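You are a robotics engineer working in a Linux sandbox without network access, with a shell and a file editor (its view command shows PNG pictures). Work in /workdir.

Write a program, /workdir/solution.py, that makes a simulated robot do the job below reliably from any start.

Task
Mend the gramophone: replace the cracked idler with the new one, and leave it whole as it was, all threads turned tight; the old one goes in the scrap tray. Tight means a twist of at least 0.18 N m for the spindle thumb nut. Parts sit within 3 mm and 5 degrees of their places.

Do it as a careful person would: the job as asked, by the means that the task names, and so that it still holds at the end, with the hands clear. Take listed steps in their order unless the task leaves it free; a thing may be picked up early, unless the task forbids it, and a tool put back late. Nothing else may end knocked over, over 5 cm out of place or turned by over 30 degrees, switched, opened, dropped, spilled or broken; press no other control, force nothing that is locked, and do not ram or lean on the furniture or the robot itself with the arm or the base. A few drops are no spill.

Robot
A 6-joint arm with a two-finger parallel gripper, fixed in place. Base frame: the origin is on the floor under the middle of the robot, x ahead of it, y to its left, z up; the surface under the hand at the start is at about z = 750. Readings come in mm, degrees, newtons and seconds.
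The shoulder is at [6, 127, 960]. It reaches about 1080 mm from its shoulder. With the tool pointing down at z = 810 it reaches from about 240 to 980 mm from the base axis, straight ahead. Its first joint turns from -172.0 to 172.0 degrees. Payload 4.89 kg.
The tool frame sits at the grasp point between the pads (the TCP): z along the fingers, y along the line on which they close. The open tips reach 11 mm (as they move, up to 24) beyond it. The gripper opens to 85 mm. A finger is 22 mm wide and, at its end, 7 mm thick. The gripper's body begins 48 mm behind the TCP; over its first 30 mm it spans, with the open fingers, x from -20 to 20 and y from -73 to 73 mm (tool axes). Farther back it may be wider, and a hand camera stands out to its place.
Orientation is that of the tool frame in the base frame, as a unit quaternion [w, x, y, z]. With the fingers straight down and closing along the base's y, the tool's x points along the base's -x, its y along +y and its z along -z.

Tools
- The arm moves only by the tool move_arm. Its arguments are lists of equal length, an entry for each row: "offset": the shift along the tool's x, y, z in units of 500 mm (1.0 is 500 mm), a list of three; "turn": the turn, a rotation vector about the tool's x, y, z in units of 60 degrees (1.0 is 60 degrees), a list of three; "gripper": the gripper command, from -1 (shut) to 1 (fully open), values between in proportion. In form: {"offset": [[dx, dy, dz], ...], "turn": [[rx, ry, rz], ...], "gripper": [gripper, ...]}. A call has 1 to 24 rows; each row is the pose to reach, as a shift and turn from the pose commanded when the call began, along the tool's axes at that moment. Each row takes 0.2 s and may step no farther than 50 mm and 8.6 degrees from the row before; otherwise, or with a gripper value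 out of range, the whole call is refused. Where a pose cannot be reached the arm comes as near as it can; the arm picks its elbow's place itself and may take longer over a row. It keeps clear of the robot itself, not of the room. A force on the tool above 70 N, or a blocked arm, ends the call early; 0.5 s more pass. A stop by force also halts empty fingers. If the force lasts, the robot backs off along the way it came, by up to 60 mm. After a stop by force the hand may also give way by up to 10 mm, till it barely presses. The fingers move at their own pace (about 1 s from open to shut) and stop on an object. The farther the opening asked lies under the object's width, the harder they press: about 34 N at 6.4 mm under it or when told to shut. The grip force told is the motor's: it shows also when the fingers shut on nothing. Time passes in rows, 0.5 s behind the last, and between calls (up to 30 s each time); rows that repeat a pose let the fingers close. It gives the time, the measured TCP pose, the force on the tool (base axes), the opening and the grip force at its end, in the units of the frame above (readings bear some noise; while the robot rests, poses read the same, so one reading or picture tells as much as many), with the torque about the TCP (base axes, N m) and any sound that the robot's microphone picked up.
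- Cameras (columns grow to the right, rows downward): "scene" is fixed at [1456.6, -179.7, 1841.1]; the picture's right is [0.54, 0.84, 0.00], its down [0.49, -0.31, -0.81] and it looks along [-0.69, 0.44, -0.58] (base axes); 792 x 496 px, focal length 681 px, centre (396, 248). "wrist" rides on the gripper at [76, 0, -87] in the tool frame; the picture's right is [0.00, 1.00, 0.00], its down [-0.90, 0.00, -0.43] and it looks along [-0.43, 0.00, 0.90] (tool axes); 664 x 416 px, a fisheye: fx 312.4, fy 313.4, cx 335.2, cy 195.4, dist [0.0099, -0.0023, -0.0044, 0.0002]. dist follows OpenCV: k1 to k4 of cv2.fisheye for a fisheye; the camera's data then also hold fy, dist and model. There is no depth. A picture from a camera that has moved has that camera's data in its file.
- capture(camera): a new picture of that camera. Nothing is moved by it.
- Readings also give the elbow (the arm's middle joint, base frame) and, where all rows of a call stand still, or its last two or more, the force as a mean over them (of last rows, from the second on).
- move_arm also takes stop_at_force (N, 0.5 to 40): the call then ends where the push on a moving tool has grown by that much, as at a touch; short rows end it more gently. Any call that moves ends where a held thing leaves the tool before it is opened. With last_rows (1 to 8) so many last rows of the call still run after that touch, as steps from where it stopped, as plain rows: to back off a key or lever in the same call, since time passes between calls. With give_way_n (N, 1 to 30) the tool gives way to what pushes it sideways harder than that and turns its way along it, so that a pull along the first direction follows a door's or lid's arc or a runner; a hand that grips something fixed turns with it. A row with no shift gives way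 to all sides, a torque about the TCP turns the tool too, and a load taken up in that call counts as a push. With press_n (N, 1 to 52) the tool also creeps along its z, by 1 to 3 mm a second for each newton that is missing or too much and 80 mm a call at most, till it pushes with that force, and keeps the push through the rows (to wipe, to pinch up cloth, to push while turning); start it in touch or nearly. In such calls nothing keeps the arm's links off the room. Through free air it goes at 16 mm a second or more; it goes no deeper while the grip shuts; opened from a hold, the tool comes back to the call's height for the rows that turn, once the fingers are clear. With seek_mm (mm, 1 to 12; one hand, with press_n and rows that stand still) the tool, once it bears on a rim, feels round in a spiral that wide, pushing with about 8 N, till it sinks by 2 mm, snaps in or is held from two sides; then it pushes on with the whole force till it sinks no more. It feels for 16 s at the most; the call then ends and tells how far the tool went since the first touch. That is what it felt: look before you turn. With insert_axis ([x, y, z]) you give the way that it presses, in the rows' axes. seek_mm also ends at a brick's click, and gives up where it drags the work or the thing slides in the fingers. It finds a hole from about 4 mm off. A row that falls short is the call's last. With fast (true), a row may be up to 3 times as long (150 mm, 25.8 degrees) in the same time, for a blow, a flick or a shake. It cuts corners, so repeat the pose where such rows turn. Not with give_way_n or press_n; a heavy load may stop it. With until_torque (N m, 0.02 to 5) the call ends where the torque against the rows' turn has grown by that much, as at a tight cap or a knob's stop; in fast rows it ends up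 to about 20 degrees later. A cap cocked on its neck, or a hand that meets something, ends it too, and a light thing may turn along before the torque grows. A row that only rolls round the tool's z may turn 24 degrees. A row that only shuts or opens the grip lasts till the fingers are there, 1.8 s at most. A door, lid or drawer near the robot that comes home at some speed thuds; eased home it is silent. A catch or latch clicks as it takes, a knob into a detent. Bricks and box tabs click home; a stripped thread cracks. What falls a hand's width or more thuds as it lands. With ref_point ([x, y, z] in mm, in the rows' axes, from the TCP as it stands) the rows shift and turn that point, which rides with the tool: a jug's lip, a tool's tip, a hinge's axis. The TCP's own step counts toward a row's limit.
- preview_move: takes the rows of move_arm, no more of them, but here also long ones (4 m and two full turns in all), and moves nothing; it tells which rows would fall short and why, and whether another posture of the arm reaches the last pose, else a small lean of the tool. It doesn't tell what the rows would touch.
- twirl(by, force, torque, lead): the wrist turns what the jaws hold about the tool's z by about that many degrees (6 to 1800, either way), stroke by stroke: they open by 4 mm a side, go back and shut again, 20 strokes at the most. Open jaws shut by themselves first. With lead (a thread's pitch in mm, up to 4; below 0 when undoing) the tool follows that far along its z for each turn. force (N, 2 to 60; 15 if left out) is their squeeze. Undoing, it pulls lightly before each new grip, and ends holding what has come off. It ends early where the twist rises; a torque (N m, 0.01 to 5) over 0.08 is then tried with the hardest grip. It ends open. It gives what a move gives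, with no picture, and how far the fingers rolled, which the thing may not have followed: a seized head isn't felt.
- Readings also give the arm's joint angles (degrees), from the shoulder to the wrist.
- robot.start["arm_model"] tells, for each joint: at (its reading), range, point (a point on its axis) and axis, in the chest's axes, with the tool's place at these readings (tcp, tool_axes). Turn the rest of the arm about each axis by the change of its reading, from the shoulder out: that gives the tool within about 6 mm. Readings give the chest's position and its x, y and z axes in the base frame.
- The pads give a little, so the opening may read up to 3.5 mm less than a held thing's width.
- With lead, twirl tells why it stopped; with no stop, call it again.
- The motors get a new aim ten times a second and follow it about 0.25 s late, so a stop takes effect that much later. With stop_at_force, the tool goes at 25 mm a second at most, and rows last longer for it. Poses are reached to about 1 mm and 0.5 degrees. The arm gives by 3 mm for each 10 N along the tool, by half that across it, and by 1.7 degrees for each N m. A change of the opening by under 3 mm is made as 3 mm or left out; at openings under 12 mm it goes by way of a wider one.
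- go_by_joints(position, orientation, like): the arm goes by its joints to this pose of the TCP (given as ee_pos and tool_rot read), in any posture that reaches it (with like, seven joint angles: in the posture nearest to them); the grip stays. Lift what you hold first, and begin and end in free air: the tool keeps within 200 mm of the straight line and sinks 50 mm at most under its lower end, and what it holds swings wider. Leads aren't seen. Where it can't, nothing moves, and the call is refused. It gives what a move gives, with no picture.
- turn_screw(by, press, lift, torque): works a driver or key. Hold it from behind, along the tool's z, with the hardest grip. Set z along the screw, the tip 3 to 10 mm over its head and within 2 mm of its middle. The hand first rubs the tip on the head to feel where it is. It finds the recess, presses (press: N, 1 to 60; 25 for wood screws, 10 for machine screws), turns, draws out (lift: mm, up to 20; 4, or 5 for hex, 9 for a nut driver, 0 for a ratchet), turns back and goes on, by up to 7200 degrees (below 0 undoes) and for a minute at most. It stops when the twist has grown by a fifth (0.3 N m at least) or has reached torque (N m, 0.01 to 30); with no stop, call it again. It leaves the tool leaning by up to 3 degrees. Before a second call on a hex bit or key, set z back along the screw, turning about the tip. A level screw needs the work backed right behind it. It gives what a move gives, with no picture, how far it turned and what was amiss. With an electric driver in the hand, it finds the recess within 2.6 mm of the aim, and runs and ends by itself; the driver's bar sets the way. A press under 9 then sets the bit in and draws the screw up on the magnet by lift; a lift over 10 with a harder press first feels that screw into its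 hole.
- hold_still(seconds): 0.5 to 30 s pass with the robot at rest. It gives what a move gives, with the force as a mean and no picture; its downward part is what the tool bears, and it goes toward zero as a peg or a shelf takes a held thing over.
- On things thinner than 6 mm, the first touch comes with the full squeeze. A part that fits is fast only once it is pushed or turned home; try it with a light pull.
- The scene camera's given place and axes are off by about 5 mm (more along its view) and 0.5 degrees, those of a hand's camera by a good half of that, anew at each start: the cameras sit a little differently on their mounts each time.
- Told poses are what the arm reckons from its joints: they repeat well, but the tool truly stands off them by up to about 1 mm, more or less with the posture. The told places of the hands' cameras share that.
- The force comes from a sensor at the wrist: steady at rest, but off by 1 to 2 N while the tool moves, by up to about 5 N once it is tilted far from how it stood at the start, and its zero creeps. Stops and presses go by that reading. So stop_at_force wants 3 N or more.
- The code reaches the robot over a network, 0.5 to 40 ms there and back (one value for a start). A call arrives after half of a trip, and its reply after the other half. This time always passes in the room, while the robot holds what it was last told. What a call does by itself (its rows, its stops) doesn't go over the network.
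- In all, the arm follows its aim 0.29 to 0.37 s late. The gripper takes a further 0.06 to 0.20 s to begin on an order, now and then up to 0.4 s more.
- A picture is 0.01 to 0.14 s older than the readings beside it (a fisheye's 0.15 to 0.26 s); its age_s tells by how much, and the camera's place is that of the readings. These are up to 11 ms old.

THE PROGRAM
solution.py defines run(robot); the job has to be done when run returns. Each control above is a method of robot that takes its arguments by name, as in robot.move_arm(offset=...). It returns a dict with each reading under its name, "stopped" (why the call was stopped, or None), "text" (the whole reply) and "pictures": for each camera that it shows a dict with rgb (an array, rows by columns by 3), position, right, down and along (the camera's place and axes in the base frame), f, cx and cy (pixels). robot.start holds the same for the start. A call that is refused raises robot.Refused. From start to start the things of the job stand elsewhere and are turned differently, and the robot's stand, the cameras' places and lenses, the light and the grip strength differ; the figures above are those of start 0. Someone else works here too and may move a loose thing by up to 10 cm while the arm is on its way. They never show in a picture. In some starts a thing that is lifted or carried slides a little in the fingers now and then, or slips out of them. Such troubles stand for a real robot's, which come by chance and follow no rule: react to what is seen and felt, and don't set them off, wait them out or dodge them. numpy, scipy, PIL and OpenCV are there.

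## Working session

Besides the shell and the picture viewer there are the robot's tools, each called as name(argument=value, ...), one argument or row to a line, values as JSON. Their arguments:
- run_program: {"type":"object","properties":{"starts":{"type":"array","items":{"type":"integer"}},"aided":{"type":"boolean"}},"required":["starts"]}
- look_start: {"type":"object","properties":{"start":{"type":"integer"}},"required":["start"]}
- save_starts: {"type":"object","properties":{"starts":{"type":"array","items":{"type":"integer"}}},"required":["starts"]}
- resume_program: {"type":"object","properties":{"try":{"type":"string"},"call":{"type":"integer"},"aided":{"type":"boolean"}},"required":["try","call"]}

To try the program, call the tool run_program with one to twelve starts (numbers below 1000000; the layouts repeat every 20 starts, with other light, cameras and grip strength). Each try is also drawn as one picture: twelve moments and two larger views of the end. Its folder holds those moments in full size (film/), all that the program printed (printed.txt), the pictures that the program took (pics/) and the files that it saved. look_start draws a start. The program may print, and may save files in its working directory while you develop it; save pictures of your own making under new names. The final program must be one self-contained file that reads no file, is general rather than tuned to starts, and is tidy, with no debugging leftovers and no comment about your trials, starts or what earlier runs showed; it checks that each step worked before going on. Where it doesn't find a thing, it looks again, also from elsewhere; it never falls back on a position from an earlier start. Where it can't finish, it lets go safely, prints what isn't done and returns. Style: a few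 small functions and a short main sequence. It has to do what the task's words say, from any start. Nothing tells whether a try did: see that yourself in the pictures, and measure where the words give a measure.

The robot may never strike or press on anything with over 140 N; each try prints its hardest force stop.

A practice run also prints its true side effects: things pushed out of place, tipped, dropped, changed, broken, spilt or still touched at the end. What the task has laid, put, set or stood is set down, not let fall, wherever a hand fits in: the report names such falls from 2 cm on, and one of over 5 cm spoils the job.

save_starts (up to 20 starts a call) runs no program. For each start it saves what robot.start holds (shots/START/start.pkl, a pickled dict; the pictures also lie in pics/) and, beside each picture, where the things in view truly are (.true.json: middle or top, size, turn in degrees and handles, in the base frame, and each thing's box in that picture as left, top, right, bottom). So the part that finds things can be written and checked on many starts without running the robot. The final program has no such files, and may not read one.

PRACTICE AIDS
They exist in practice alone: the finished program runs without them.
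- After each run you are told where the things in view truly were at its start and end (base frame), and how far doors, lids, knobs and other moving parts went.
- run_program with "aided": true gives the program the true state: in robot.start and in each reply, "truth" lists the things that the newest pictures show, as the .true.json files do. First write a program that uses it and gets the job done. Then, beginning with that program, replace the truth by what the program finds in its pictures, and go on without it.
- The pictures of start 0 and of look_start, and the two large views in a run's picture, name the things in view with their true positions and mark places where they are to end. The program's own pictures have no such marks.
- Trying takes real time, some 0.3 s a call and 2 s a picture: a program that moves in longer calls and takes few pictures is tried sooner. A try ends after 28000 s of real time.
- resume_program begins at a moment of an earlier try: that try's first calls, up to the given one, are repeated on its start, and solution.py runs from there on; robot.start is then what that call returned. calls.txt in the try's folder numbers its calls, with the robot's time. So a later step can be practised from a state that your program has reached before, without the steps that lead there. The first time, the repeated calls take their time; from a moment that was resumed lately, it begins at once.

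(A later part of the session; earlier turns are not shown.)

```bash
cd /workdir && cat build.sh && cat mkdrop.sh && cat dev/see.py
```

```text
#!/bin/sh
# build.sh final | dev [extra file]
cd /workdir
if [ "$1" = final ]; then cat dev/see.py dev/act.py > solution.py; else cat dev/see.py dev/act.py dev/hook.py $2 > solution.py; fi
python3 -c "import solution" && wc -l solution.py
#!/bin/sh
cd /workdir; (echo "MODE = $1"; cat dev/drop.py) > /tmp/extra.py; ./build.sh dev /tmp/extra.py
"""Mend the gramophone: nut off, platter off, idlers swapped, platter on, nut tight.

Lengths are in mm and angles in degrees, in the robot's base frame unless said otherwise.
"""
from itertools import product
from typing import NamedTuple

import cv2
import numpy as np
from scipy.optimize import least_squares
from scipy.spatial.transform import Rotation

UP = np.array([0.0, 0.0, 1.0])
LEVEL = 6               # a thing that is tilted by less counts as level

# ---------------------------------------------------------------- the things

# Colours as brightness, yellowness and redness, in the units of View.colour; brass pales where it glints.
GROUND, BRASS, HOLE, SILVER, BLACK, TAN, MAT, CREAM, RED, BLUE = range(10)
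COLOURS = np.array([(0, 0.9, 0.6), (0, 3, 1), (-0.7, 0.8, 0.4), (0, 0.2, 0.2), (-2.4, 0.4, 0.2),
                    (0, 1.6, 1.3), (-1.2, 0.3, 0.3), (0.8, 0.4, 0.2), (-0.8, 0, 3.5), (-0.3, -1.5, -1)])
LOOKS = np.stack([COLOURS, COLOURS], 1)
LOOKS[BRASS, 1] = (1.8, 1.3, 0.3)


class Shape(NamedTuple):
    name: str
    solids: tuple           # (radius, bottom, top, colour); later ones lie over earlier ones
    tilts: tuple = (0,)     # the ways in which it can come to rest
    grip: float = 0         # height of the TCP over its foot when it is held
    width: float = 0        # what the jaws close on
    aspect: float = 1       # length over width
    squareness: float = 2   # 2 is round
    around: int = GROUND

    @property
    def radius(self):
        return max(solid[0] for solid in self.solids)

    @property
    def step(self):
        """How closely spaced the places are at which it is looked for."""
        return 3 if self.radius < 40 else 6

    @property
    def height(self):
        return max(solid[2] for solid in self.solids)


def idler(name, tyre):
    solids = ((25, 1, 8, tyre), (20.2, 0, 8, SILVER), (8, 8, 20, BRASS), (3, 0, 20, HOLE))
    return Shape(name, solids, (0, 180, 145, 90, 25), grip=34, width=15)


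OLD, NEW = idler("cracked idler", TAN), idler("new idler", BLACK)
NUT = Shape("thumb nut", ((7.5, 0, 4, BRASS), (14, 3.5, 14, BRASS), (4.4, 0, 14, HOLE)),
            (0, 90), grip=26, width=26)
PLATTER = Shape("platter", ((84.5, 28, 28, MAT), (19.8, 28, 43, CREAM)),
                (0, 12, 24, 36), grip=52.5, width=37)
DECK = Shape("gramophone", ((98, 0, 0, CREAM),), aspect=1.31, squareness=60, around=RED)
TRAY = Shape("scrap tray", ((50, 0, 18, BLUE),), aspect=1.2, squareness=12)


class Pose(NamedTuple):
    foot: np.ndarray
    turn: Rotation = Rotation.identity()

    def at(self, points):
        return self.foot + self.turn.apply(points)

    def local(self, points):
        return (points - self.foot) @ self.turn.as_matrix()

    def heading(self, direction):
        """The yaw at which one of the thing's own directions points."""
        x, y, _ = self.turn.apply(direction)
        return np.degrees(np.arctan2(y, x))

    @property
    def tilt(self):
        return np.degrees(np.arccos(np.clip(self.turn.apply(UP)[2], -1, 1)))


def turned(yaw, tilt=0):
    return Rotation.from_euler("yz", [tilt, yaw], degrees=True)


def unit(vectors):
    return vectors / (np.linalg.norm(vectors, axis=-1, keepdims=True) + 1e-9)


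def apart(points, other):
    """Distance as seen from above."""
    return np.linalg.norm((points - other)[..., :2], axis=-1)


def circle(count):
    angles = np.arange(count) * 2 * np.pi / count
    return np.stack([np.cos(angles), np.sin(angles), np.zeros(count)], -1)


def reach_of(shape, points):
    """How far out from the shape's axis the points lie, counted in its own outline."""
    return np.linalg.norm(points[..., :2] / [shape.aspect, 1], shape.squareness, axis=-1)


def rims(shape):
    """Points on the upper and lower rim of each solid, and the rim's direction there."""
    points, tangents = [], []
    for radius, bottom, top, _ in shape.solids:
        ring = circle(int(min(8 + 2 * radius, 120)))
        ring *= radius / reach_of(shape, ring)[:, None]
        for level in {bottom, top}:
            points.append(ring + level * UP)
            tangents.append(np.roll(ring, -1, 0) - np.roll(ring, 1, 0))
    return np.vstack(points), np.vstack(tangents)


def colour_along(shape, points, rays):
    """The first colour that rays through these points meet."""
    colours, nearest = np.full(len(points), shape.around), np.full(len(points), 1e9)
    for radius, bottom, top, colour in shape.solids:
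        runs = (np.linspace(bottom, top, 16) - points[:, 2:]) / (rays[:, 2:] + 1e-9)
        inside = reach_of(shape, points[:, None] + runs[..., None] * rays[:, None]) < radius
        entry = np.where(inside, runs, np.inf).min(1)
        colours[entry <= nearest] = colour
        nearest = np.minimum(nearest, entry)
    return colours


def edges(shape, pose, eye):
    """The colour edges that show from the eye: points and normals in the shape's frame, colour steps."""
    points, tangents = rims(shape)
    rays = unit(points - pose.local(eye))
    normals = unit(np.cross(tangents, rays))
    ahead, behind = (colour_along(shape, points + side * normals, rays) for side in (0.3, -0.3))
    shown = ahead != behind
    steps = LOOKS[ahead[shown]] - LOOKS[behind[shown]]
    return points[shown], normals[shown], steps / (steps ** 2).sum(-1, keepdims=True)


# ---------------------------------------------------------------- seeing

FINGERTIP = 24          # how far the fingers reach beyond the TCP


class View:
    """A picture with its camera; mount is the camera's shift and turn off its told place."""

    def __init__(self, picture, mount=np.zeros(6), hand=None, opening=0):
        self.camera, self.mount, self.hand, self.opening = picture, mount, hand, opening
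        self.axes = np.array([picture["right"], picture["down"], picture["along"]], float)
        red, green, blue = cv2.split(cv2.GaussianBlur(picture["rgb"].astype(np.float32), (0, 0), 0.8))
        total = red + green + blue + 30
        self.colour = cv2.merge([np.log(total) / 0.5, (green - blue) / total / 0.07, (red - green) / total / 0.12])

    @property
    def eye(self):
        return self.camera["position"] + self.mount[:3] @ self.axes

    def project(self, points, mount=None):
        mount = self.mount if mount is None else mount
        seen = ((points - self.camera["position"]) @ self.axes.T - mount[:3]) \
            @ Rotation.from_rotvec(mount[3:], degrees=True).as_matrix()
        if "dist" in self.camera:
            off = np.hypot(seen[..., 0], seen[..., 1]) + 1e-9
            angle = np.arctan2(off, seen[..., 2])
            scale = angle * np.polyval([*self.camera["dist"][::-1], 1], angle ** 2) / off
        else:
            scale = 1 / np.maximum(seen[..., 2], 1)
        focal = [self.camera["f"], self.camera.get("fy", self.camera["f"])]
        return seen[..., :2] * scale[..., None] * focal + [self.camera["cx"], self.camera["cy"]]

    def sample(self, pixels):
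        return cv2.remap(self.colour, pixels.astype(np.float32), None, cv2.INTER_LINEAR, borderMode=cv2.BORDER_REPLICATE)

    def shows(self, points, pixels):
        """Whether points lie in the picture and not behind the fingers."""
        shown = ((pixels > 2) & (pixels < np.array(self.colour.shape[1::-1]) - 3)).all(-1)
        if self.hand is None:
            return shown
        eye = self.hand.local(self.eye)
        rays = self.hand.local(points) - eye
        tips = eye + rays * ((FINGERTIP - eye[2]) / np.maximum(rays[..., 2:], FINGERTIP - eye[2]))
        return shown & (tips[..., 0] > -45) & ((tips[..., 0] > 14) | (abs(tips[..., 1]) < self.opening / 2 - 1))


def match(views, shape, pose, feet=None, width=1.5):
    """How well the pictures bear out the shape's edges, from -1 to 1; one figure for each foot."""
    feet = pose.foot[None] if feet is None else feet
    marks = []
    for view in views:
        points, normals, steps = edges(shape, pose, view.eye)
        points, normals = feet[:, None] + pose.turn.apply(points), pose.turn.apply(normals) * width
        ahead, behind = view.project(points + normals), view.project(points - normals)
        change = view.sample(ahead) - view.sample(behind)
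        agree = np.clip(1.5 * np.einsum("fec,elc->lfe", change, steps).max(0), -1, 1)
        shown = view.shows(points, ahead)
        marks.append((agree * shown).sum(1) / np.maximum(shown.sum(1), 0.7 * len(steps)))
    return np.mean(marks, 0)


def trace(view, shape, pose, reach):
    """Follow each edge along its normal to where the picture shows it."""
    points, normals, steps = edges(shape, pose, view.eye)
    pixels = view.project(pose.at(points))
    across = unit(view.project(pose.at(points + normals)) - pixels)
    shifts = np.arange(-reach, reach + 0.1, 0.25)
    profile = view.sample(pixels[:, None] + shifts[:, None] * across[:, None])
    slope = np.einsum("esc,elc->les", profile[:, 6:] - profile[:, :-6], steps).max(0)
    best, strength = slope.argmax(1), slope.max(1)
    good = view.shows(pose.at(points), pixels) & (strength > 0.12) & (best > 0) & (best < slope.shape[1] - 1)
    return points[good], (pixels + shifts[best + 3, None] * across)[good], across[good]


def fit(views, shape, pose, slack, mount_slack=np.zeros(6), reaches=(6, 3, 2)):
    """Fit the pose, and the views' mount if it has slack, to the pictured edges.

    Slack is the spread allowed in x, y, z and in the turns about them.
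    """
    spread, mount = np.r_[slack, mount_slack], views[0].mount
    free, start, change = spread > 0, pose, np.zeros(12)

    def moved(amounts):
        change[free] = amounts * spread[free]
        return Pose(start.foot + change[:3], Rotation.from_rotvec(change[3:6], degrees=True) * start.turn)

    def misfit(amounts):
        trial = moved(amounts)
        gaps = [((view.project(trial.at(points), mount + change[6:]) - pixels) * across).sum(1)
                for view, (points, pixels, across) in zip(views, traced)]
        return np.concatenate([np.arctan(gap * 3 / reach) * reach / 3 for gap in gaps] + [amounts])

    amounts = np.zeros(free.sum())
    for reach in reaches:
        traced = [trace(view, shape, pose, reach) for view in views]
        amounts = least_squares(misfit, amounts).x
        pose = moved(amounts)
        for view in views:
            view.mount = mount + change[6:]
    return pose


def search(views, shape, middles, turn, width):
    """The best match among these places for the thing's middle, and the pose there."""
    if not len(middles):
        return -1, None
    feet = middles - turn.apply(shape.height / 2 * UP)
    marks = np.concatenate([match(views, shape, Pose(some[len(some) // 2], turn), some, width)
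                            for some in np.array_split(feet, 1 + len(feet) // 4000)])
    return marks.max(), Pose(feet[marks.argmax()], turn)


def measure(views, shape, middle, turns):
    """The pose near the middle that all views agree on best, or None; lying flat wins a close call."""
    step, results = shape.step, []
    places = grid(middle, 4 * step, step, np.arange(-5, 6) * step * 1.3)
    rough = sorted((search(views, shape, places, turn, 0.8 * step) for turn in turns), key=lambda entry: -entry[0])
    for _, pose in rough[:3]:
        flat = shape is not PLATTER and round(pose.tilt) % 180 == 0
        pose = fit(views, shape, pose, (5, 5, 5, 0, 0, 5) if flat else (5, 5, 5, 10, 10, 10))
        results.append((match(views, shape, pose, width=step / 2.5)[0] + 0.05 * flat, pose))
    mark, pose = max(results, key=lambda entry: entry[0])
    if mark < 0.6 or shape is NUT and yellowness(views, pose) < 1.8:
        return None
    if shape is NUT and pose.tilt < 1 and collar_shows(views, pose) > 0.22:
        return fit(views, NUT, Pose(pose.at(NUT.height * UP), turned(0, 180)), (3, 3, 5, 0, 0, 0))
    return pose


def yellowness(views, pose):
    """How yellow the pictures are where the nut would be."""
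    inside = pose.at(0.7 * rims(NUT)[0] + 2 * UP)[None]
    return np.median([view.sample(view.project(inside))[..., 1] for view in views])


def collar_shows(views, pose):
    """How uneven the nut's upper face is: its top is smooth, its underside bears a collar."""
    spokes = pose.foot + circle(24)[:, None] * np.linspace(7, 10.5, 8)[:, None] + NUT.height * UP
    return min(np.median(np.ptp(view.sample(view.project(spokes))[..., 0], axis=1)) for view in views)


def grid(middle, span, step, rises=(0,)):
    across = np.arange(-(span // step), span // step + 1) * step
    return middle + np.stack(np.meshgrid(across, across, rises), -1).reshape(-1, 3)
```

```bash
cd /workdir && cat dev/act.py
```

```text
# ---------------------------------------------------------------- the arm

ARM_AXIS = np.array([60, 0, 0])     # the upright axis of the arm's first joint
LEAN = 45                           # how far the hand can lean over a flat top


class Trouble(Exception):
    """The job can't go on."""


class Mishap(Trouble):
    """A step went wrong, but can be begun again."""


class Arm:
    """The hand's pose is a point, a yaw, and a lean about its closing line (camera up is positive)."""

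    def __init__(self, robot):
        self.robot, self.reading = robot, robot.start
        self.jaws, self.held, self.mount = 85, None, np.zeros(6)

    @property
    def hand(self):
        return Pose(np.array(self.reading["ee_pos"], float), Rotation.from_quat(np.roll(self.reading["tool_rot"], -1)))

    @property
    def angles(self):
        joints, axes = self.reading["joint angles"], self.hand.turn.as_matrix()
        yaw = wrapped(np.degrees(np.arctan2(-axes[0, 1], axes[1, 1])), joints[0] - joints[-1])
        return np.array([yaw, np.degrees(np.arctan2(axes[2, 0], -axes[2, 2]))])

    def rows(self, poses):
        hand = self.hand
        return {"offset": [(hand.local(pose.foot) / 500).tolist() for pose in poses],
                "turn": [((hand.turn.inv() * pose.turn).as_rotvec(degrees=True) / 60).tolist() for pose in poses],
                "gripper": [self.jaws / 42.5 - 1] * len(poses)}

    def reaches(self, pose):
        """Whether the hand can come down to the pose from a little above it."""
        rows = self.rows([Pose(pose.foot + 35 * UP, pose.turn), pose])
        return "would fall short" not in self.robot.preview_move(**rows)

    def send(self, poses, **options):
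        self.reading = self.robot.move_arm(**self.rows(poses), **options)
        if self.held and ("left the tool" in (self.reading["stopped"] or "") or self.reading["opening"] < 8):
            part, self.held = self.held, None
            raise Mishap(f"the {part.name} slipped out of the fingers")

    def move(self, track, angles=None, step=30):
        """Go through the track's points, turning evenly to the given yaw and lean."""
        track = np.vstack([self.hand.foot, track])
        first, last = self.angles, self.angles if angles is None else np.array(angles, float)
        run = np.r_[0, np.cumsum(np.linalg.norm(np.diff(track, axis=0), axis=1) + 1e-6)]
        count = int(max(run[-1] / step, np.linalg.norm(last - first) / 7)) + 1
        shares = np.r_[np.arange(1, count + 1) / count, 1, 1]
        points = np.transpose([np.interp(shares * run[-1], run, column) for column in track.T])
        poses = [hand_at(point, *first + share * (last - first)) for point, share in zip(points, shares)]
        for start in range(0, len(poses), 24):
            rows = poses[start:start + 24]
            self.send(rows)
            if self.reading["stopped"] or np.linalg.norm(self.hand.foot - rows[-1].foot) > 8:
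                raise Mishap(f"the hand didn't get to {rows[-1].foot.round()}")

    def rise(self, height):
        """Go straight up, standing the hand upright on the way."""
        self.move([self.hand.foot + height * UP], (self.angles[0], 0), step=8)

    def feel(self, goal, step=2, force=5):
        """Go slowly to the goal; True if a touch came first."""
        hand = self.hand
        count = min(int(np.linalg.norm(goal - hand.foot) / step) + 1, 24)
        points = np.linspace(hand.foot, goal, count + 1)[1:]
        self.send([Pose(point, hand.turn) for point in points], stop_at_force=force)
        return bool(self.reading["stopped"])

    def set_jaws(self, opening):
        self.jaws = min(opening, 85)
        self.send([self.hand])

    def look(self):
        self.reading = self.robot.hold_still(seconds=0.5)
        picture = self.robot.capture(camera="wrist")["pictures"]["wrist"]
        return View(picture, self.mount, self.hand, self.reading["opening"])


def hand_at(point, yaw, lean=0):
    return Pose(np.array(point, float), turned(yaw, 180 + lean))


def fingertip_at(point, yaw, lean):
    """The hand's pose with the fingertips' lowest edge at the point."""
    return hand_at(hand_at(point, yaw, lean).at([11 * np.sign(lean), 0, -FINGERTIP]), yaw, lean)


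def wrapped(angle, middle):
    return (angle - middle + 180) % 360 - 180 + middle


def workable(yaws):
    """Those of the yaws that the wrist can take up."""
    yaws = wrapped(np.array(yaws), 70)
    return yaws[abs(yaws - 70) < 122]


def within_reach(points):
    """The nearest points that the upright hand can get to; higher up, its ring of reach is narrower."""
    outward, heights = (points - ARM_AXIS) * [1, 1, 0], points[..., 2:]
    radius = np.linalg.norm(outward, axis=-1, keepdims=True) + 1e-9
    inner, outer = (np.interp(heights, (790, 950, 1110), limits) for limits in ((290, 405, 445), (922, 890, 825)))
    return points + outward * (radius.clip(inner, outer) / radius - 1)


def in_reach(points):
    return np.linalg.norm(within_reach(points) - points, axis=-1) < 1


# ---------------------------------------------------------------- the bench

# The gramophone in its own frame: origin where the spindle leaves the deck, x toward the tone arm.
DECK_HEIGHT, DECK_MIDDLE = 56, np.array([29.3, 0, 0])
SEAT, NUT_SEAT, THREAD_START, PITCH = 5, 48, 55, 1.25
BODY = (-105, 165, -105, 105, 0)
FITTINGS = ((-4, 4, -4, 4, 60), (-36, 1, -49, -40, 24), (95, 152, -90, 82, 30))   # spindle, drive, tone arm
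# The repair board on which it stands: the height of its top, and its corners in the same frame.
BOARD, BOARD_CORNERS = 761, np.array([[-295, -115], [475, 155]])


class Bench:
    """Where the things were last seen, and how to get about among them."""

    def __init__(self, arm, deck, spindle):
        self.arm, self.known = arm, {DECK: deck}
        self.spindle, self.pin = deck.local(spindle) * [1, 1, 0], None      # both from the deck's middle
        self.board = self.frame

    @property
    def frame(self):
        return Pose(self.known[DECK].at(self.spindle), self.known[DECK].turn)

    @property
    def yaws(self):
        """The yaws to work at, those square to the gramophone first."""
        return workable(self.frame.heading([1, 0, 0]) + np.array([0, 90, 180, 270, 45, 135, 225, 315]))

    def inset(self, points, fringe=0):
        """How far the points lie inside the board's outline, or one that is wider by a fringe."""
        return (fringe + (self.board.local(points)[..., None, :2] - BOARD_CORNERS) * [[1], [-1]]).min((-2, -1))

    def relief(self, points, margin, without, slope, boxes=(BODY, *FITTINGS)):
        """The height of what lies under the points, each thing wider by the margin and with sloping sides."""
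        x, y, _ = self.frame.local(points).T
        humps = [(self.frame.foot[2] + top, np.hypot(x - np.clip(x, x0, x1), y - np.clip(y, y0, y1)))
                 for x0, x1, y0, y1, top in boxes]
        for shape, pose in self.known.items():
            for radius, bottom, top, _ in shape.solids if shape not in (without, DECK) else ():
                ends = pose.at(np.outer([bottom, top], UP))
                humps.append((ends[:, 2].max() + radius * np.sin(np.radians(pose.tilt)),
                              apart(points, ends.mean(0)) - radius * shape.aspect))
        return np.max([top - slope * np.maximum(gap - margin, 0) for top, gap in humps], 0).clip(BOARD)

    def room(self, hand, shape):
        """How far the open hand would stand clear of everything but this part."""
        half = max(self.arm.jaws, shape.width + 20) / 2
        fingers = np.array([(11, half + 7, FINGERTIP), (14, half + 15, -10)])
        body = np.array([(20, half + 35, -45), (20, 0, -45), (40, 60, -90), (40, 0, -90), (45, 0, -140)])
        points = [corner * (i, j, 1) for corner in (*fingers, *body) for i in (-1, 1) for j in (-1, 1)]
        points = hand.at(points + [(100, 25, -75), (100, -25, -75)])
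        return (points[:, 2] - self.relief(points, 4, shape, slope=6)).min()

    def can_lean(self, hand, shape):
        """Whether the hand has room and reach, with the wrist over the board or on the robot's side of it."""
        return (self.inset(hand.at(-200 * UP), fringe=[(0, 300), (0, 0)]) > 0
                and self.room(hand, shape) > -3 and self.arm.reaches(hand))

    def leanings(self, pose, lean):
        """The yaws and leans at which the jaws close square to the part's axis and the wrist leans its way."""
        if not LEVEL < pose.tilt < 180 - LEVEL:
            return [(yaw, side * lean) for side in (1, -1) for yaw in self.yaws]
        return [(yaw, side * lean) for side in (1, -1) for yaw in workable([pose.heading(side * UP)])]

    def hold(self, shape, pose):
        """The point, yaw and lean at which the hand best holds the part along its axis."""
        point = pose.at(shape.grip * UP)
        options = self.leanings(pose, pose.tilt if pose.tilt > LEVEL else 0)
        return point, max(options, key=lambda angles: min(self.room(hand_at(point, *angles), shape), 0))

    def free_spots(self, shape, wish=(0, 0)):
        """The places on the board with room for the part and the fingers, the nearest to the wish first."""
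        gap, rim = (14, 5) if shape is PLATTER else (40, 20)
        spots = self.board.at(grid(np.array([*wish, -DECK_HEIGHT]), 700, 5))
        spots = spots[self.inset(spots) > shape.radius + rim]
        spots = spots[(self.relief(spots, shape.radius + gap, shape, slope=99) <= BOARD) & in_reach(spots + 80 * UP)]
        if not len(spots):
            raise Trouble(f"there is no room for the {shape.name}")
        return spots[apart(spots, self.board.at([*wish, 0])).argsort()]

    def travel(self, goal, yaw, gap=12):
        """Bring the upright hand to the goal, or as low over it as is safe."""
        arm = self.arm
        below, margin = (arm.held.grip, max(arm.held.radius, 25)) if arm.held else (FINGERTIP, arm.jaws / 2 + 10)
        track = np.linspace(arm.hand.foot, within_reach(goal), 40)
        track[:, 2] = np.maximum(track[:, 2], self.relief(track, margin + 10, arm.held, slope=1.5) + gap + below)
        if track[0, 2] > arm.hand.foot[2] + 3 or abs(arm.angles[1]) > LEVEL:
            arm.rise(track[0, 2] - arm.hand.foot[2])
        arm.move(within_reach(track), (yaw, 0), step=20 if arm.held else 35)

    def resting_places(self, shape, middle, span, turn):
        """Where the middle of the thing would be if it lay round about here, on or by the board, turned so."""
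        points = grid(middle, span, shape.step)
        points = points[self.inset(points, fringe=[(10, 100), (10, 40)]) > 0]
        points[:, 2] = BOARD + DECK_HEIGHT * (shape is DECK)
        if shape.grip:
            points[:, 2] = self.relief(points, 0, shape, slope=99, boxes=(BODY,))
            for lookalike in self.known.keys() & {NUT, OLD, NEW}:
                points = points[np.linalg.norm(points - self.known[lookalike].foot, axis=1) > 26]
        upright = abs(turn.apply(UP)[2])
        return points + (upright * shape.height / 2 + np.sqrt(max(1 - upright ** 2, 0)) * shape.radius) * UP

    def turns(self, shape):
        if shape.aspect > 1:
            return [turned(yaw) * self.frame.turn for yaw in range(-90, 90, 5)]
        return [turned(yaw, tilt) for tilt in shape.tilts for yaw in range(0, 360, 20 if tilt % 180 else 360)]

    def guesses(self, view, shape, middle, span):
        """Poses in one picture that look like the thing, the likeliest first."""
        found = []
        for turn in self.turns(shape):
            found.append(search([view], shape, self.resting_places(shape, middle, span, turn), turn, 0.8 * shape.step))
            if found[-1][0] > 0.7 and shape.aspect == 1:
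                break
        chosen = []
        for mark, pose in sorted(found, key=lambda entry: -entry[0]):
            if mark > 0.4 and all(apart(pose.foot, other.foot) > 1.5 * shape.radius for other in chosen):
                chosen.append(pose)
        return chosen[:3]

    def follow(self, view, shape):
        """Take note of a small shift of the gramophone or the tray; False if it isn't about where it was."""
        pose = fit([view], shape, self.known[shape], (1, 1, 0, 0, 0, 0.5))
        seen = match([view], shape, pose, width=3)[0] > 0.25
        if seen and apart(pose.foot, self.known[shape].foot) > 2:
            self.known[shape] = pose
        return seen

    def inspect(self, shape, guess):
        """Measure the thing from two sides close by; None if it isn't there."""
        middle = guess.at(shape.height / 2 * UP)
        point, (yaw, _) = self.hold(shape, Pose(middle - shape.height / 2 * UP))
        views = []
        for side in (yaw + 90 if yaw < 70 else yaw - 90, yaw):
            self.travel(point + (50 if shape.grip else 170) * UP, side)
            views.append(self.arm.look())
        if apart(middle, self.frame.foot) < 70:
            self.follow(views[-1], DECK)
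        return measure(views, shape, middle, self.turns(shape))

    def find(self, shape, near=None):
        """Look for the thing where it was last seen or is expected, then from all along the board."""
        near = self.known[shape].foot if near is None else near
        along = sorted(self.board.at([[x, 0, 170] for x in (-220, -70, 100, 270)]), key=lambda spot: apart(spot, near))
        lookouts = [(near + 170 * UP, self.yaws[0], 130)] + [(spot, yaw, 220) for yaw in self.yaws[:3] for spot in along]
        if shape is not DECK:
            self.known.pop(shape, None)
        for spot, yaw, span in lookouts:
            self.travel(spot, yaw)
            for guess in self.guesses(self.arm.look(), shape, spot, span):
                pose = self.inspect(shape, guess)
                if pose:
                    self.known[shape] = pose
                    return pose
        raise Trouble(f"the {shape.name} can't be found")


# ---------------------------------------------------------------- finding the gramophone

def spot_platter(view, middle, span, step):
    places = grid(np.array([*middle[:2], BOARD + DECK_HEIGHT + SEAT + PLATTER.height / 2]), span, step)
    places = places[view.shows(places, view.project(places)) & in_reach(places)]
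    return search([view], PLATTER, places, turned(0), 0.8 * step)


def locate_platter(arm):
    """Go high over the platter as the scene camera shows it; failing that, look round the table."""
    arm.rise(max(1100 - arm.hand.foot[2], 0))
    _, platter = spot_platter(View(arm.robot.start["pictures"]["scene"]), ARM_AXIS, 930, 6)
    for spot in [platter.foot, *sorted(600 * circle(12), key=lambda spot: apart(spot, arm.hand.foot))[:5]]:
        arm.move(within_reach(np.linspace(arm.hand.foot, [*spot[:2], 1100], 20)), (0, 0))
        mark, platter = spot_platter(arm.look(), spot, 400, 5)
        if mark > 0.6:
            return platter
    raise Trouble("the gramophone can't be found")


def survey(arm):
    """Measure the gramophone, and learn how the wrist camera sits by viewing the platter from all sides."""
    platter, views = locate_platter(arm), []
    for rise, yaw in ((240, 0), (160, 0), (95, 0), (95, 90), (95, 180)):
        arm.move([within_reach(platter.foot + rise * UP)], (yaw, 0))
        views.append(arm.look())
        platter = fit(views, PLATTER, platter, (10, 10, 0, 0, 0, 0), reaches=(12, 6))
    platter = fit(views, PLATTER, platter, (10, 10, 0, 0, 0, 0), (4, 4, 10, 0.3, 0.3, 0.3), (16, 8, 4, 2, 2))
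    arm.mount, spindle = views[0].mount, platter.foot - SEAT * UP
    decks = [Pose(spindle + turned(yaw).apply(DECK_MIDDLE), turned(yaw)) for yaw in range(0, 360, 2)]
    deck = fit(views, DECK, max(decks, key=lambda deck: match(views[:2], DECK, deck, width=3)[0]), (3, 3, 0, 0, 0, 2))
    if min(match(views, PLATTER, platter)[0], match(views[:2], DECK, deck, width=3)[0]) < 0.5:
        raise Trouble("the gramophone can't be made out")
    bench = Bench(arm, deck, spindle)
    bench.known.update({PLATTER: platter, NUT: Pose(spindle + NUT_SEAT * UP)})
    return bench


# ---------------------------------------------------------------- handling

def reach_for(arm, shape, point, angles):
    """Bring the open fingers down on either side of the part."""
    arm.move([point + 22 * UP], angles, step=15)
    if arm.feel(point, step=3):
        if arm.hand.foot[2] > point[2] + 4:
            raise Mishap(f"the fingers can't get down round the {shape.name}")
        arm.move([arm.hand.foot + 1.5 * UP])


def grip(arm, shape, narrowest, widest):
    arm.set_jaws(0)
    if not narrowest < arm.reading["opening"] < widest:
        raise Mishap(f"the fingers have no hold on the {shape.name}")
    arm.held = shape


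def let_go(bench, shape):
    arm = bench.arm
    arm.held, bench.known[shape] = None, Pose(arm.hand.foot - shape.grip * UP)
    arm.set_jaws(arm.reading["opening"] + 20)
    arm.rise(30)


def twirl_nut(bench, height, way, torques):
    """Turn the nut, which is at this height, up (-1) or down (1) its thread; gives the reason for stopping."""
    arm = bench.arm
    for torque in torques:
        point = bench.frame.at((np.clip(height, NUT_SEAT + 0.5, THREAD_START) + NUT.grip) * UP)
        arm.move([point], (bench.yaws[0], 0), step=5)
        arm.reading = arm.robot.twirl(by=1800 * way, lead=PITCH * way, force=15, torque=torque)
        arm.jaws = arm.reading["opening"]
        height -= arm.reading["fingers rolled"] / 360 * PITCH
        if arm.reading["stopped"]:
            break
    return arm.reading["stopped"] or ""


def ease_off(arm):
    """Free a nut at the top of its thread: a little back, then half a turn in one go, then a light pull."""
    point = arm.hand.foot
    arm.move([point], (10, 0))
    arm.set_jaws(0)
    arm.move([point], (-20, 0))
    arm.move([point + PITCH / 2 * UP], (170, 0))
    return not arm.feel(point + 9 * UP, step=1, force=8)


def pick(bench, shape, pose):
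    """Take hold of the part along its axis; a nut on the spindle is unscrewed first."""
    arm, height = bench.arm, bench.frame.local(pose.foot)[2]
    reach_for(arm, shape, *bench.hold(shape, pose))
    if shape is NUT and apart(pose.foot, bench.frame.foot) < 5:
        at_top = height > THREAD_START - 1.5
        if not (ease_off(arm) if at_top else "come off" in twirl_nut(bench, height, -1, [0.6] + [0.15] * 4)):
            raise Mishap("the nut is still on its thread")
    grip(arm, shape, shape.width - 5, shape.width + 4)
    if pose.tilt > LEVEL:
        arm.rise(shape.radius * np.sin(np.radians(pose.tilt)) + 12)


def put(bench, shape, foot, anchor=None):
    """Carry the held part to its place, lower it until it rests there and let go; on a pin it feels for the hole."""
    arm = bench.arm
    point, (yaw, _) = bench.hold(shape, Pose(foot))
    bench.travel(point, yaw)
    if anchor:
        place = bench.known[anchor].local(point)
        if not bench.follow(arm.look(), anchor):
            raise Mishap(f"the {anchor.name} isn't where it was")
        point = bench.known[anchor].at(place)
        arm.move([[*point[:2], arm.hand.foot[2]]])
    touched = arm.feel(point - 14 * UP)
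    if anchor is DECK and arm.hand.foot[2] > point[2] + 2.5:
        arm.send([arm.hand] * 4, press_n=8, seek_mm=4)
    if not touched or anchor and arm.hand.foot[2] > point[2] + 11:
        raise Mishap(f"the {shape.name} doesn't go down in its place")
    let_go(bench, shape)


def turn_up(bench, shape, pose):
    """Pinch an overturned part across its rim and lay it down rolled toward upright.

    Where the hand has no room to lean, the part is only moved to a place where it has.
    """
    arm, (radius, bottom, top, _) = bench.arm, max(shape.solids)
    arm.set_jaws(2 * radius + 20)
    low = pose.at((bottom + top) / 2 * UP)
    low[2] = max(low[2] - 10, pose.at(rims(shape)[0])[:, 2].min() + 1)
    options = bench.leanings(pose, LEAN)
    roomy = next((angles for angles in options if bench.can_lean(fingertip_at(low, *angles), shape)), None)
    yaw, lean = roomy or max(options + [(yaw, LEAN) for yaw in bench.yaws],
                             key=lambda angles: min(bench.room(fingertip_at(low, angles[0], 0), shape), -3))
    first, last = (lean, lean * (1 - min(pose.tilt / LEAN, 2))) if roomy else (0, 0)
    for spot, heading in product(bench.free_spots(shape)[::20], bench.yaws):
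        if bench.can_lean(fingertip_at(spot, heading, last or lean), shape):
            break
    else:
        raise Trouble(f"there is no room to turn the {shape.name} over")
    reach_for(arm, shape, fingertip_at(low, yaw, first).foot, (yaw, first))
    grip(arm, shape, 10, 2 * radius + 4)
    arm.rise(35)
    point = fingertip_at(spot, heading, last).foot
    bench.travel(point + 35 * UP, heading, gap=30)
    arm.move([point + 30 * UP], (heading, last))
    arm.feel(point - 3 * UP)
    let_go(bench, shape)


def in_place(shape, pose, foot, anchor):
    x, y, z = pose.at(shape.height / 2 * UP) - shape.height / 2 * UP - foot
    if anchor is DECK:
        return np.hypot(x, y) < 5 and -10 < z < 3 and pose.tilt < LEVEL
    return np.hypot(x, y) < 20


def bring(bench, shape, place, anchor=None):
    """Get the part to its place on the anchor, or aside on the board, and see it there; mishaps are made good."""
    arm = bench.arm
    for _ in range(14):
        try:
            stale = anchor if arm.held or anchor is TRAY else None
            if arm.held:
                put(bench, shape, bench.free_spots(shape)[0])
            arm.set_jaws(shape.width + 20)
            if stale:
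                bench.find(stale)
            pose = bench.find(shape)
            foot = bench.known[anchor].at(place) if anchor else bench.free_spots(shape, place)[0]
            if in_place(shape, pose, foot, anchor):
                return pose
            if pose.tilt > LEAN:
                turn_up(bench, shape, pose)
            else:
                pick(bench, shape, pose)
                put(bench, shape, foot, anchor)
        except Mishap as mishap:
            print(f"Starting the step again: {mishap}.")
            bench.known[shape] = Pose(arm.hand.foot - shape.grip * UP)
    raise Trouble(f"the {shape.name} can't be got to its place")


def withdraw(arm):
    """Set down whatever is still held, and take the hand clear."""
    if arm.held:
        arm.held = None
        arm.feel(arm.hand.foot - 200 * UP)
    arm.set_jaws(arm.reading["opening"] + 20)
    arm.feel(arm.hand.foot + 70 * UP, step=5)


# ---------------------------------------------------------------- the job

def find_tray_and_new_idler(bench):
    for shape in (TRAY, NEW):
        bench.find(shape, near=bench.board.at([(BODY[1] + BOARD_CORNERS[1, 0]) / 2, 0, -DECK_HEIGHT]))


def take_off_nut(bench):
    bring(bench, NUT, (-165, -80))


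def take_off_platter(bench):
    bring(bench, PLATTER, (-205, 60))


def scrap_cracked_idler(bench):
    bench.pin = bench.known[DECK].local(bench.find(OLD, near=bench.frame.foot).foot) * [1, 1, 0]
    bring(bench, OLD, 4 * UP, TRAY)


def fit_new_idler(bench):
    bring(bench, NEW, bench.pin + SEAT * UP, DECK)


def put_back_platter(bench):
    bring(bench, PLATTER, bench.spindle + SEAT * UP, DECK)


def screw_nut_tight(bench):
    """The nut is tight once the wrist has met the twist asked and the nut is seen down on its seat."""
    for _ in range(3):
        pose = bring(bench, NUT, bench.spindle + THREAD_START * UP, DECK)
        reach_for(bench.arm, NUT, *bench.hold(NUT, pose))
        stop = twirl_nut(bench, bench.frame.local(pose.foot)[2], 1, [0.24] * 5)
        let_go(bench, NUT)
        if "torque asked" in stop and abs(bench.frame.local(bench.find(NUT).foot)[2] - NUT_SEAT) < 3:
            return
    raise Trouble("the nut doesn't come tight")


def run(robot):
    arm = Arm(robot)
    steps = [find_tray_and_new_idler, take_off_nut, take_off_platter, scrap_cracked_idler,
             fit_new_idler, put_back_platter, screw_nut_tight]
    try:
        bench = survey(arm)
        while steps:
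            steps[0](bench)
            steps.pop(0)
        print("The gramophone is mended.")
    except (Trouble, robot.Refused) as trouble:
        print(f"Stopped: {trouble}. Not done:", ", ".join(step.__name__.replace("_", " ") for step in steps))
    withdraw(arm)
```

```bash
cd /workdir && cat dev/drop.py && cat dev/hook.py && ./mkdrop.sh "{'kind':'carry',('thumb nut',None):1,('platter',None):.6,('cracked idler','scrap tray'):1,('new idler','gramophone'):1,('platter','gramophone'):.8,('thumb nut','gramophone'):1}"
```

```text
# ---- fault injection (practice only)
import os as _os, re as _re
_START = int(_re.search(r'start(\d+)', _os.getcwd())[1]) if 'start' in _os.getcwd() else 0
_RNG = np.random.default_rng(_START)
_MODE = MODE
_done = set()
_put0, _travel0, _sendd = put, Bench.travel, Arm.send
def put(bench, shape, foot, anchor=None):
    key = (shape.name, anchor and anchor.name)
    if key not in _done and (anchor or (shape.name, 'gramophone') not in _done and shape in (NUT, PLATTER)):
        _done.add(key)
        if _RNG.random() < _MODE.get(key, 0):
            arm = bench.arm; point, (yaw, _) = bench.hold(shape, Pose(foot))
            if _MODE['kind'] == 'carry':
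                frac = _RNG.uniform(0.1, 1.0)
                def send(self, poses, **o):
                    if apart(poses[-1].foot, self.hand.foot) < 30: return _sendd(self, poses, **o)
                    Arm.send = _sendd
                    k = max(1, int(frac * (len(poses) - 1))); rows = self.rows(poses[:k + 2])
                    rows['gripper'][k - 1:] = [(shape.width + 14) / 42.5 - 1] * len(rows['gripper'][k - 1:])
                    self.reading = self.robot.move_arm(**rows); self.held = None; self.jaws = shape.width + 14
                    raise Mishap('dropped on purpose')
                Arm.send = send
                try: bench.travel(point, yaw)
                finally:
                    Arm.send = _sendd; _log('DROP', key, round(frac, 2), _r(bench.frame.local(arm.hand.foot)))
            else:
                frac = _RNG.uniform(0.0, 1.0); goal = arm.hand.foot + frac * (point - arm.hand.foot)
                bench.travel(goal, 0, gap=_RNG.uniform(25, 45)); lean = _RNG.uniform(75, 100) if shape is not PLATTER else _RNG.uniform(15, 30)
                if shape is not PLATTER: arm.move([arm.hand.foot + max(0, 905 - arm.hand.foot[2]) * UP]) 
                arm.move([arm.hand.foot], (_RNG.choice([0, 180]) if 0 else 180 if bench.frame.local(arm.hand.foot)[0] > 60 else 0, 0)); arm.move([arm.hand.foot], (arm.angles[0], lean))
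                arm.held = None; arm.set_jaws(shape.width + 20); _log('DROP', key, round(lean), _r(bench.frame.local(arm.hand.foot)))
                raise Mishap('dropped on purpose')
    return _put0(bench, shape, foot, anchor)


# ---- development hook
import pickle as _pk, time as _time, traceback as _tb
_TN = {'thumb nut': 'spindle thumb nut', 'platter': 'gramophone platter'}
_D = {'n': 0, 'truth': None, 'bench': None}
def _true(shape, truth=None):
    for t in truth or _D['truth'] or []:
        if t['name'] == _TN.get(shape.name, shape.name): return t
def _r(x, n=1): return np.round(x, n).tolist()
def _log(*a):
    open('log.txt', 'a').write(' '.join(str(x) for x in a) + '\n')
def _look(self):
    self.reading = self.robot.hold_still(seconds=0.5)
    r = self.robot.capture(camera='wrist'); p = dict(r['pictures']['wrist']); _D['truth'] = r.get('truth'); _D['n'] += 1
    p.update(ee_pos=self.reading['ee_pos'], tool_rot=self.reading['tool_rot'], truth=r.get('truth'), opening=self.reading['opening'], mount=self.mount, t=self.reading['t'])
    _pk.dump(p, open(f"{_D['n']:03d}.pkl", 'wb'))
    return View(r['pictures']['wrist'], self.mount, self.hand, self.reading['opening'])
Arm.look = _look
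def _err(shape, pose):
    t = _true(shape)
    if not t: return ''
    c = np.array(t['centre'], float); m = pose.at(shape.height / 2 * UP)
    if shape is DECK: c[2] = m[2]
    return f"err {_r(m - c)} true tilt {t['tilt']}"
_measure = measure
def measure(views, shape, middle, turns):
    pose = _measure(views, shape, middle, turns)
    _log('  measure', _D['n'], shape.name, *([_r(pose.foot), 'tilt', _r(pose.tilt), 'm', _r(match(views, shape, pose, width=shape.step / 2.5)[0], 2), _err(shape, pose)] if pose else ['NONE', _r(middle), _true(shape)]))
    return pose
_fit = fit
def fit(views, shape, pose, slack, *a, **k):
    out = _fit(views, shape, pose, slack, *a, **k)
    if len(views) == 1 and not k: _log('  fit1', _D['n'], shape.name, 'moved', _r(out.foot - pose.foot), _r((out.turn * pose.turn.inv()).as_rotvec(degrees=True)), 'm', _r(match(views, shape, out, width=3 if shape.aspect > 1 else 1.5)[0], 2), _err(shape, out))
    return out
_send = Arm.send
def _send2(self, poses, **o):
    try: _send(self, poses, **o)
    finally:
        r = self.reading; _D['calls'] = _D.get('calls', 0) + 1
        if o or r['stopped']: _log('  send', r['t'], o, 'goal', _r(poses[-1].foot), 'at', r['ee_pos'], 'op', r['opening'], 'F', r['contact_force'], (r['stopped'] or '')[:45 if 'stop_at' in str(o) else 150], *([self.held.name, 'inhand', _r(self.hand.local(np.array(t['centre'])) - [0, 0, self.held.grip - self.held.height / 2]), t['tilt']] if self.held and (t := _true(self.held, r.get('truth') or [0][:0] or None)) else []))
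Arm.send = _send2
def _wrap(name):
    f = globals()[name]
    def g(*a, **k):
        _log(name, [x.name if isinstance(x, Shape) else _r(x) if isinstance(x, np.ndarray) else x for x in a[1:] if not isinstance(x, Pose)])
        try: out = f(*a, **k)
        except Trouble as e:
            _log('TROUBLE in', name, e); raise
        if name == 'twirl_nut': r = a[0].arm.reading; _log('  twirl', r['t'], r['ee_pos'], r['fingers rolled'], r['torque'], out)
        if name == 'survey': _D['bench'] = out; _log('  mount', _r(out.arm.mount, 2), 'spindle', _r(out.frame.foot), _r(out.spindle), _err(PLATTER, out.known[PLATTER]), _r(out.yaws))
        return out
    globals()[name] = g
for _n in ('survey', 'bring', 'twirl_nut', 'turn_up', 'put', 'pick', 'reach_for', 'ease_off'):
    if _n in globals(): _wrap(_n)
894 solution.py
```

run_program(
  starts=[1,10,11,14],
  aided=true,
)

```text
start 1: the program ran to its end; ended at 1207 s after 368 calls; force stops 0; side effects: none; picture: runs/029_start1/film.png
truly, at the start (base frame, mm): gramophone middle [111.0, 599.0, 819.0], turned -7.0 degrees; new idler middle [306.0, 645.0, 771.0], turned -7.0 degrees; gramophone platter middle [81.0, 603.0, 843.0], turned -7.0 degrees; spindle thumb nut middle [81.0, 603.0, 872.0], turned -7.0 degrees; scrap top [340.0, 510.0, 765.0], turned -7.0 degrees; scrap tray middle [340.0, 510.0, 770.0], turned -7.0 degrees
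truly, at the end (base frame, mm): gramophone middle [111.0, 599.0, 819.0], turned -7.0 degrees; new idler middle [306.0, 645.0, 771.0], turned -7.0 degrees; gramophone platter middle [-110.0, 685.0, 782.0], turned -7.0 degrees; spindle thumb nut middle [-92.0, 545.0, 768.0], turned 173.0 degrees; cracked idler middle [181.0, 559.0, 844.0], turned 32.0 degrees; scrap top [340.0, 510.0, 765.0], turned -7.0 degrees; nutcracker lever middle [-300.0, 808.0, 946.0], turned to -95.0 degrees (shut -95.0, open 0.0); nutcracker middle [-300.0, 685.0, 784.0], turned 0.0 degrees; cherry stoner plunger middle [-490.0, 670.0, 937.0], slid to -0.0 (shut 0.0, open 34.0); masa ball middle [1.0, 901.0, 783.0]; repair board middle [173.0, 611.0, 755.0], turned -7.0 degrees; pastry dough middle [-140.0, 970.0, 783.0]; cherry stoner middle [-490.0, 680.0, 822.0], turned 0.0 degrees
truly, parts that move: nutcracker lever turns from -95 (shut) to 0 (open) degrees: -95 at the start, -95 to -95 on the way, -95 at the end; cherry stoner plunger slides from 0 (shut) to 34 (open) mm: -0 at the start, -0 to -0 on the way, -0 at the end
Starting the step again: dropped on purpose.
Starting the step again: dropped on purpose.
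Starting the step again: dropped on purpose.
Stopped: the cracked idler can't be found. Not done: scrap cracked idler, fit new idler, put back platter, screw nut tight

start 10: the program ran to its end; ended at 1134 s after 291 calls; force stops 0; side effects: none; picture: runs/029_start10/film.png
truly, at the start (base frame, mm): gramophone middle [242.0, 461.0, 819.0], turned 9.0 degrees; new idler middle [416.0, 561.0, 771.0], turned 9.0 degrees; gramophone platter middle [212.0, 457.0, 843.0], turned 9.0 degrees; spindle thumb nut middle [212.0, 457.0, 872.0], turned 9.0 degrees; scrap top [487.0, 441.0, 765.0], turned 9.0 degrees; repair board middle [298.0, 491.0, 755.0], turned 9.0 degrees; scrap tray middle [487.0, 441.0, 770.0], turned 9.0 degrees
truly, at the end (base frame, mm): gramophone middle [242.0, 461.0, 819.0], turned 9.0 degrees; new idler middle [416.0, 561.0, 771.0], turned 9.0 degrees; gramophone platter middle [0.0, 482.0, 782.0], turned 10.0 degrees; spindle thumb nut middle [63.0, 350.0, 768.0], turned 35.0 degrees; cracked idler middle [471.0, 564.0, 773.0], turned -82.0 degrees; scrap top [487.0, 441.0, 765.0], turned 9.0 degrees; nutcracker lever middle [-250.0, 758.0, 946.0], turned to -95.0 degrees (shut -95.0, open 0.0); repair board middle [298.0, 491.0, 755.0], turned 9.0 degrees; nutcracker middle [-250.0, 635.0, 784.0], turned 0.0 degrees
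truly, parts that move: nutcracker lever turns from -95 (shut) to 0 (open) degrees: -95 at the start, -95 to -95 on the way, -95 at the end
Starting the step again: dropped on purpose.
Starting the step again: dropped on purpose.
Starting the step again: the cracked idler slipped out of the fingers.
Stopped: the cracked idler can't be found. Not done: scrap cracked idler, fit new idler, put back platter, screw nut tight

start 11: the program ran to its end; ended at 1138 s after 439 calls; force stops 0; side effects: none; picture: runs/029_start11/film.png
truly, at the start (base frame, mm): gramophone middle [171.0, 604.0, 819.0], turned -12.0 degrees; new idler middle [370.0, 632.0, 771.0], turned -12.0 degrees; gramophone platter middle [142.0, 611.0, 843.0], turned -12.0 degrees; spindle thumb nut middle [142.0, 611.0, 872.0], turned -12.0 degrees; scrap top [390.0, 494.0, 765.0], turned -12.0 degrees; scrap tray middle [390.0, 494.0, 770.0], turned -12.0 degrees
truly, at the end (base frame, mm): gramophone middle [170.0, 605.0, 819.0], turned -13.0 degrees; gramophone platter middle [140.0, 612.0, 843.0], turned 168.0 degrees; spindle thumb nut middle [141.0, 611.0, 872.0], turned 13.0 degrees; cracked idler middle [392.0, 493.0, 775.0], turned -13.0 degrees; scrap top [390.0, 494.0, 765.0], turned -12.0 degrees; repair board middle [234.0, 611.0, 755.0], turned -12.0 degrees; scrap tray middle [390.0, 494.0, 770.0], turned -12.0 degrees; masa ball middle [51.0, 951.0, 783.0]; gramophone leaflet middle [326.0, 958.0, 883.0], turned 0.0 degrees
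truly, parts that move: nutcracker lever turns from -95 (shut) to 0 (open) degrees: -95 at the start, -95 to -95 on the way, -95 at the end
Starting the step again: dropped on purpose.
Starting the step again: dropped on purpose.
Starting the step again: dropped on purpose.
Starting the step again: dropped on purpose.
Starting the step again: dropped on purpose.
The gramophone is mended.

start 14: the program ran to its end; ended at 1068 s after 271 calls; force stops 0; side effects: rp worn was dropped, not set down; picture: runs/029_start14/film.png
truly, at the start (base frame, mm): gramophone middle [255.0, 514.0, 819.0], turned 9.0 degrees; new idler middle [430.0, 613.0, 771.0], turned 9.0 degrees; gramophone platter middle [226.0, 509.0, 843.0], turned 9.0 degrees; spindle thumb nut middle [226.0, 509.0, 872.0], turned 9.0 degrees; scrap top [500.0, 493.0, 765.0], turned 9.0 degrees; scrap tray middle [500.0, 493.0, 770.0], turned 9.0 degrees
truly, at the end (base frame, mm): gramophone middle [255.0, 514.0, 819.0], turned 9.0 degrees; new idler middle [430.0, 613.0, 771.0], turned 9.0 degrees; gramophone platter middle [14.0, 536.0, 782.0], turned 9.0 degrees; spindle thumb nut middle [76.0, 404.0, 768.0], turned 9.0 degrees; cracked idler middle [431.0, 488.0, 781.0], turned -163.0 degrees; scrap top [501.0, 493.0, 765.0], turned 9.0 degrees; nutcracker lever middle [-200.0, 758.0, 946.0], turned to -95.0 degrees (shut -95.0, open 0.0); nutcracker middle [-200.0, 635.0, 784.0], turned 0.0 degrees; repair board middle [311.0, 543.0, 755.0], turned 9.0 degrees; cherry stoner plunger middle [-390.0, 620.0, 937.0], slid to -0.0 (shut 0.0, open 34.0)
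truly, parts that move: nutcracker lever turns from -95 (shut) to 0 (open) degrees: -95 at the start, -95 to -95 on the way, -95 at the end; cherry stoner plunger slides from 0 (shut) to 34 (open) mm: -0 at the start, -0 to -0 on the way, -0 at the end
Starting the step again: dropped on purpose.
Starting the step again: dropped on purpose.
Stopped: the cracked idler can't be found. Not done: scrap cracked idler, fit new idler, put back platter, screw nut tight
```

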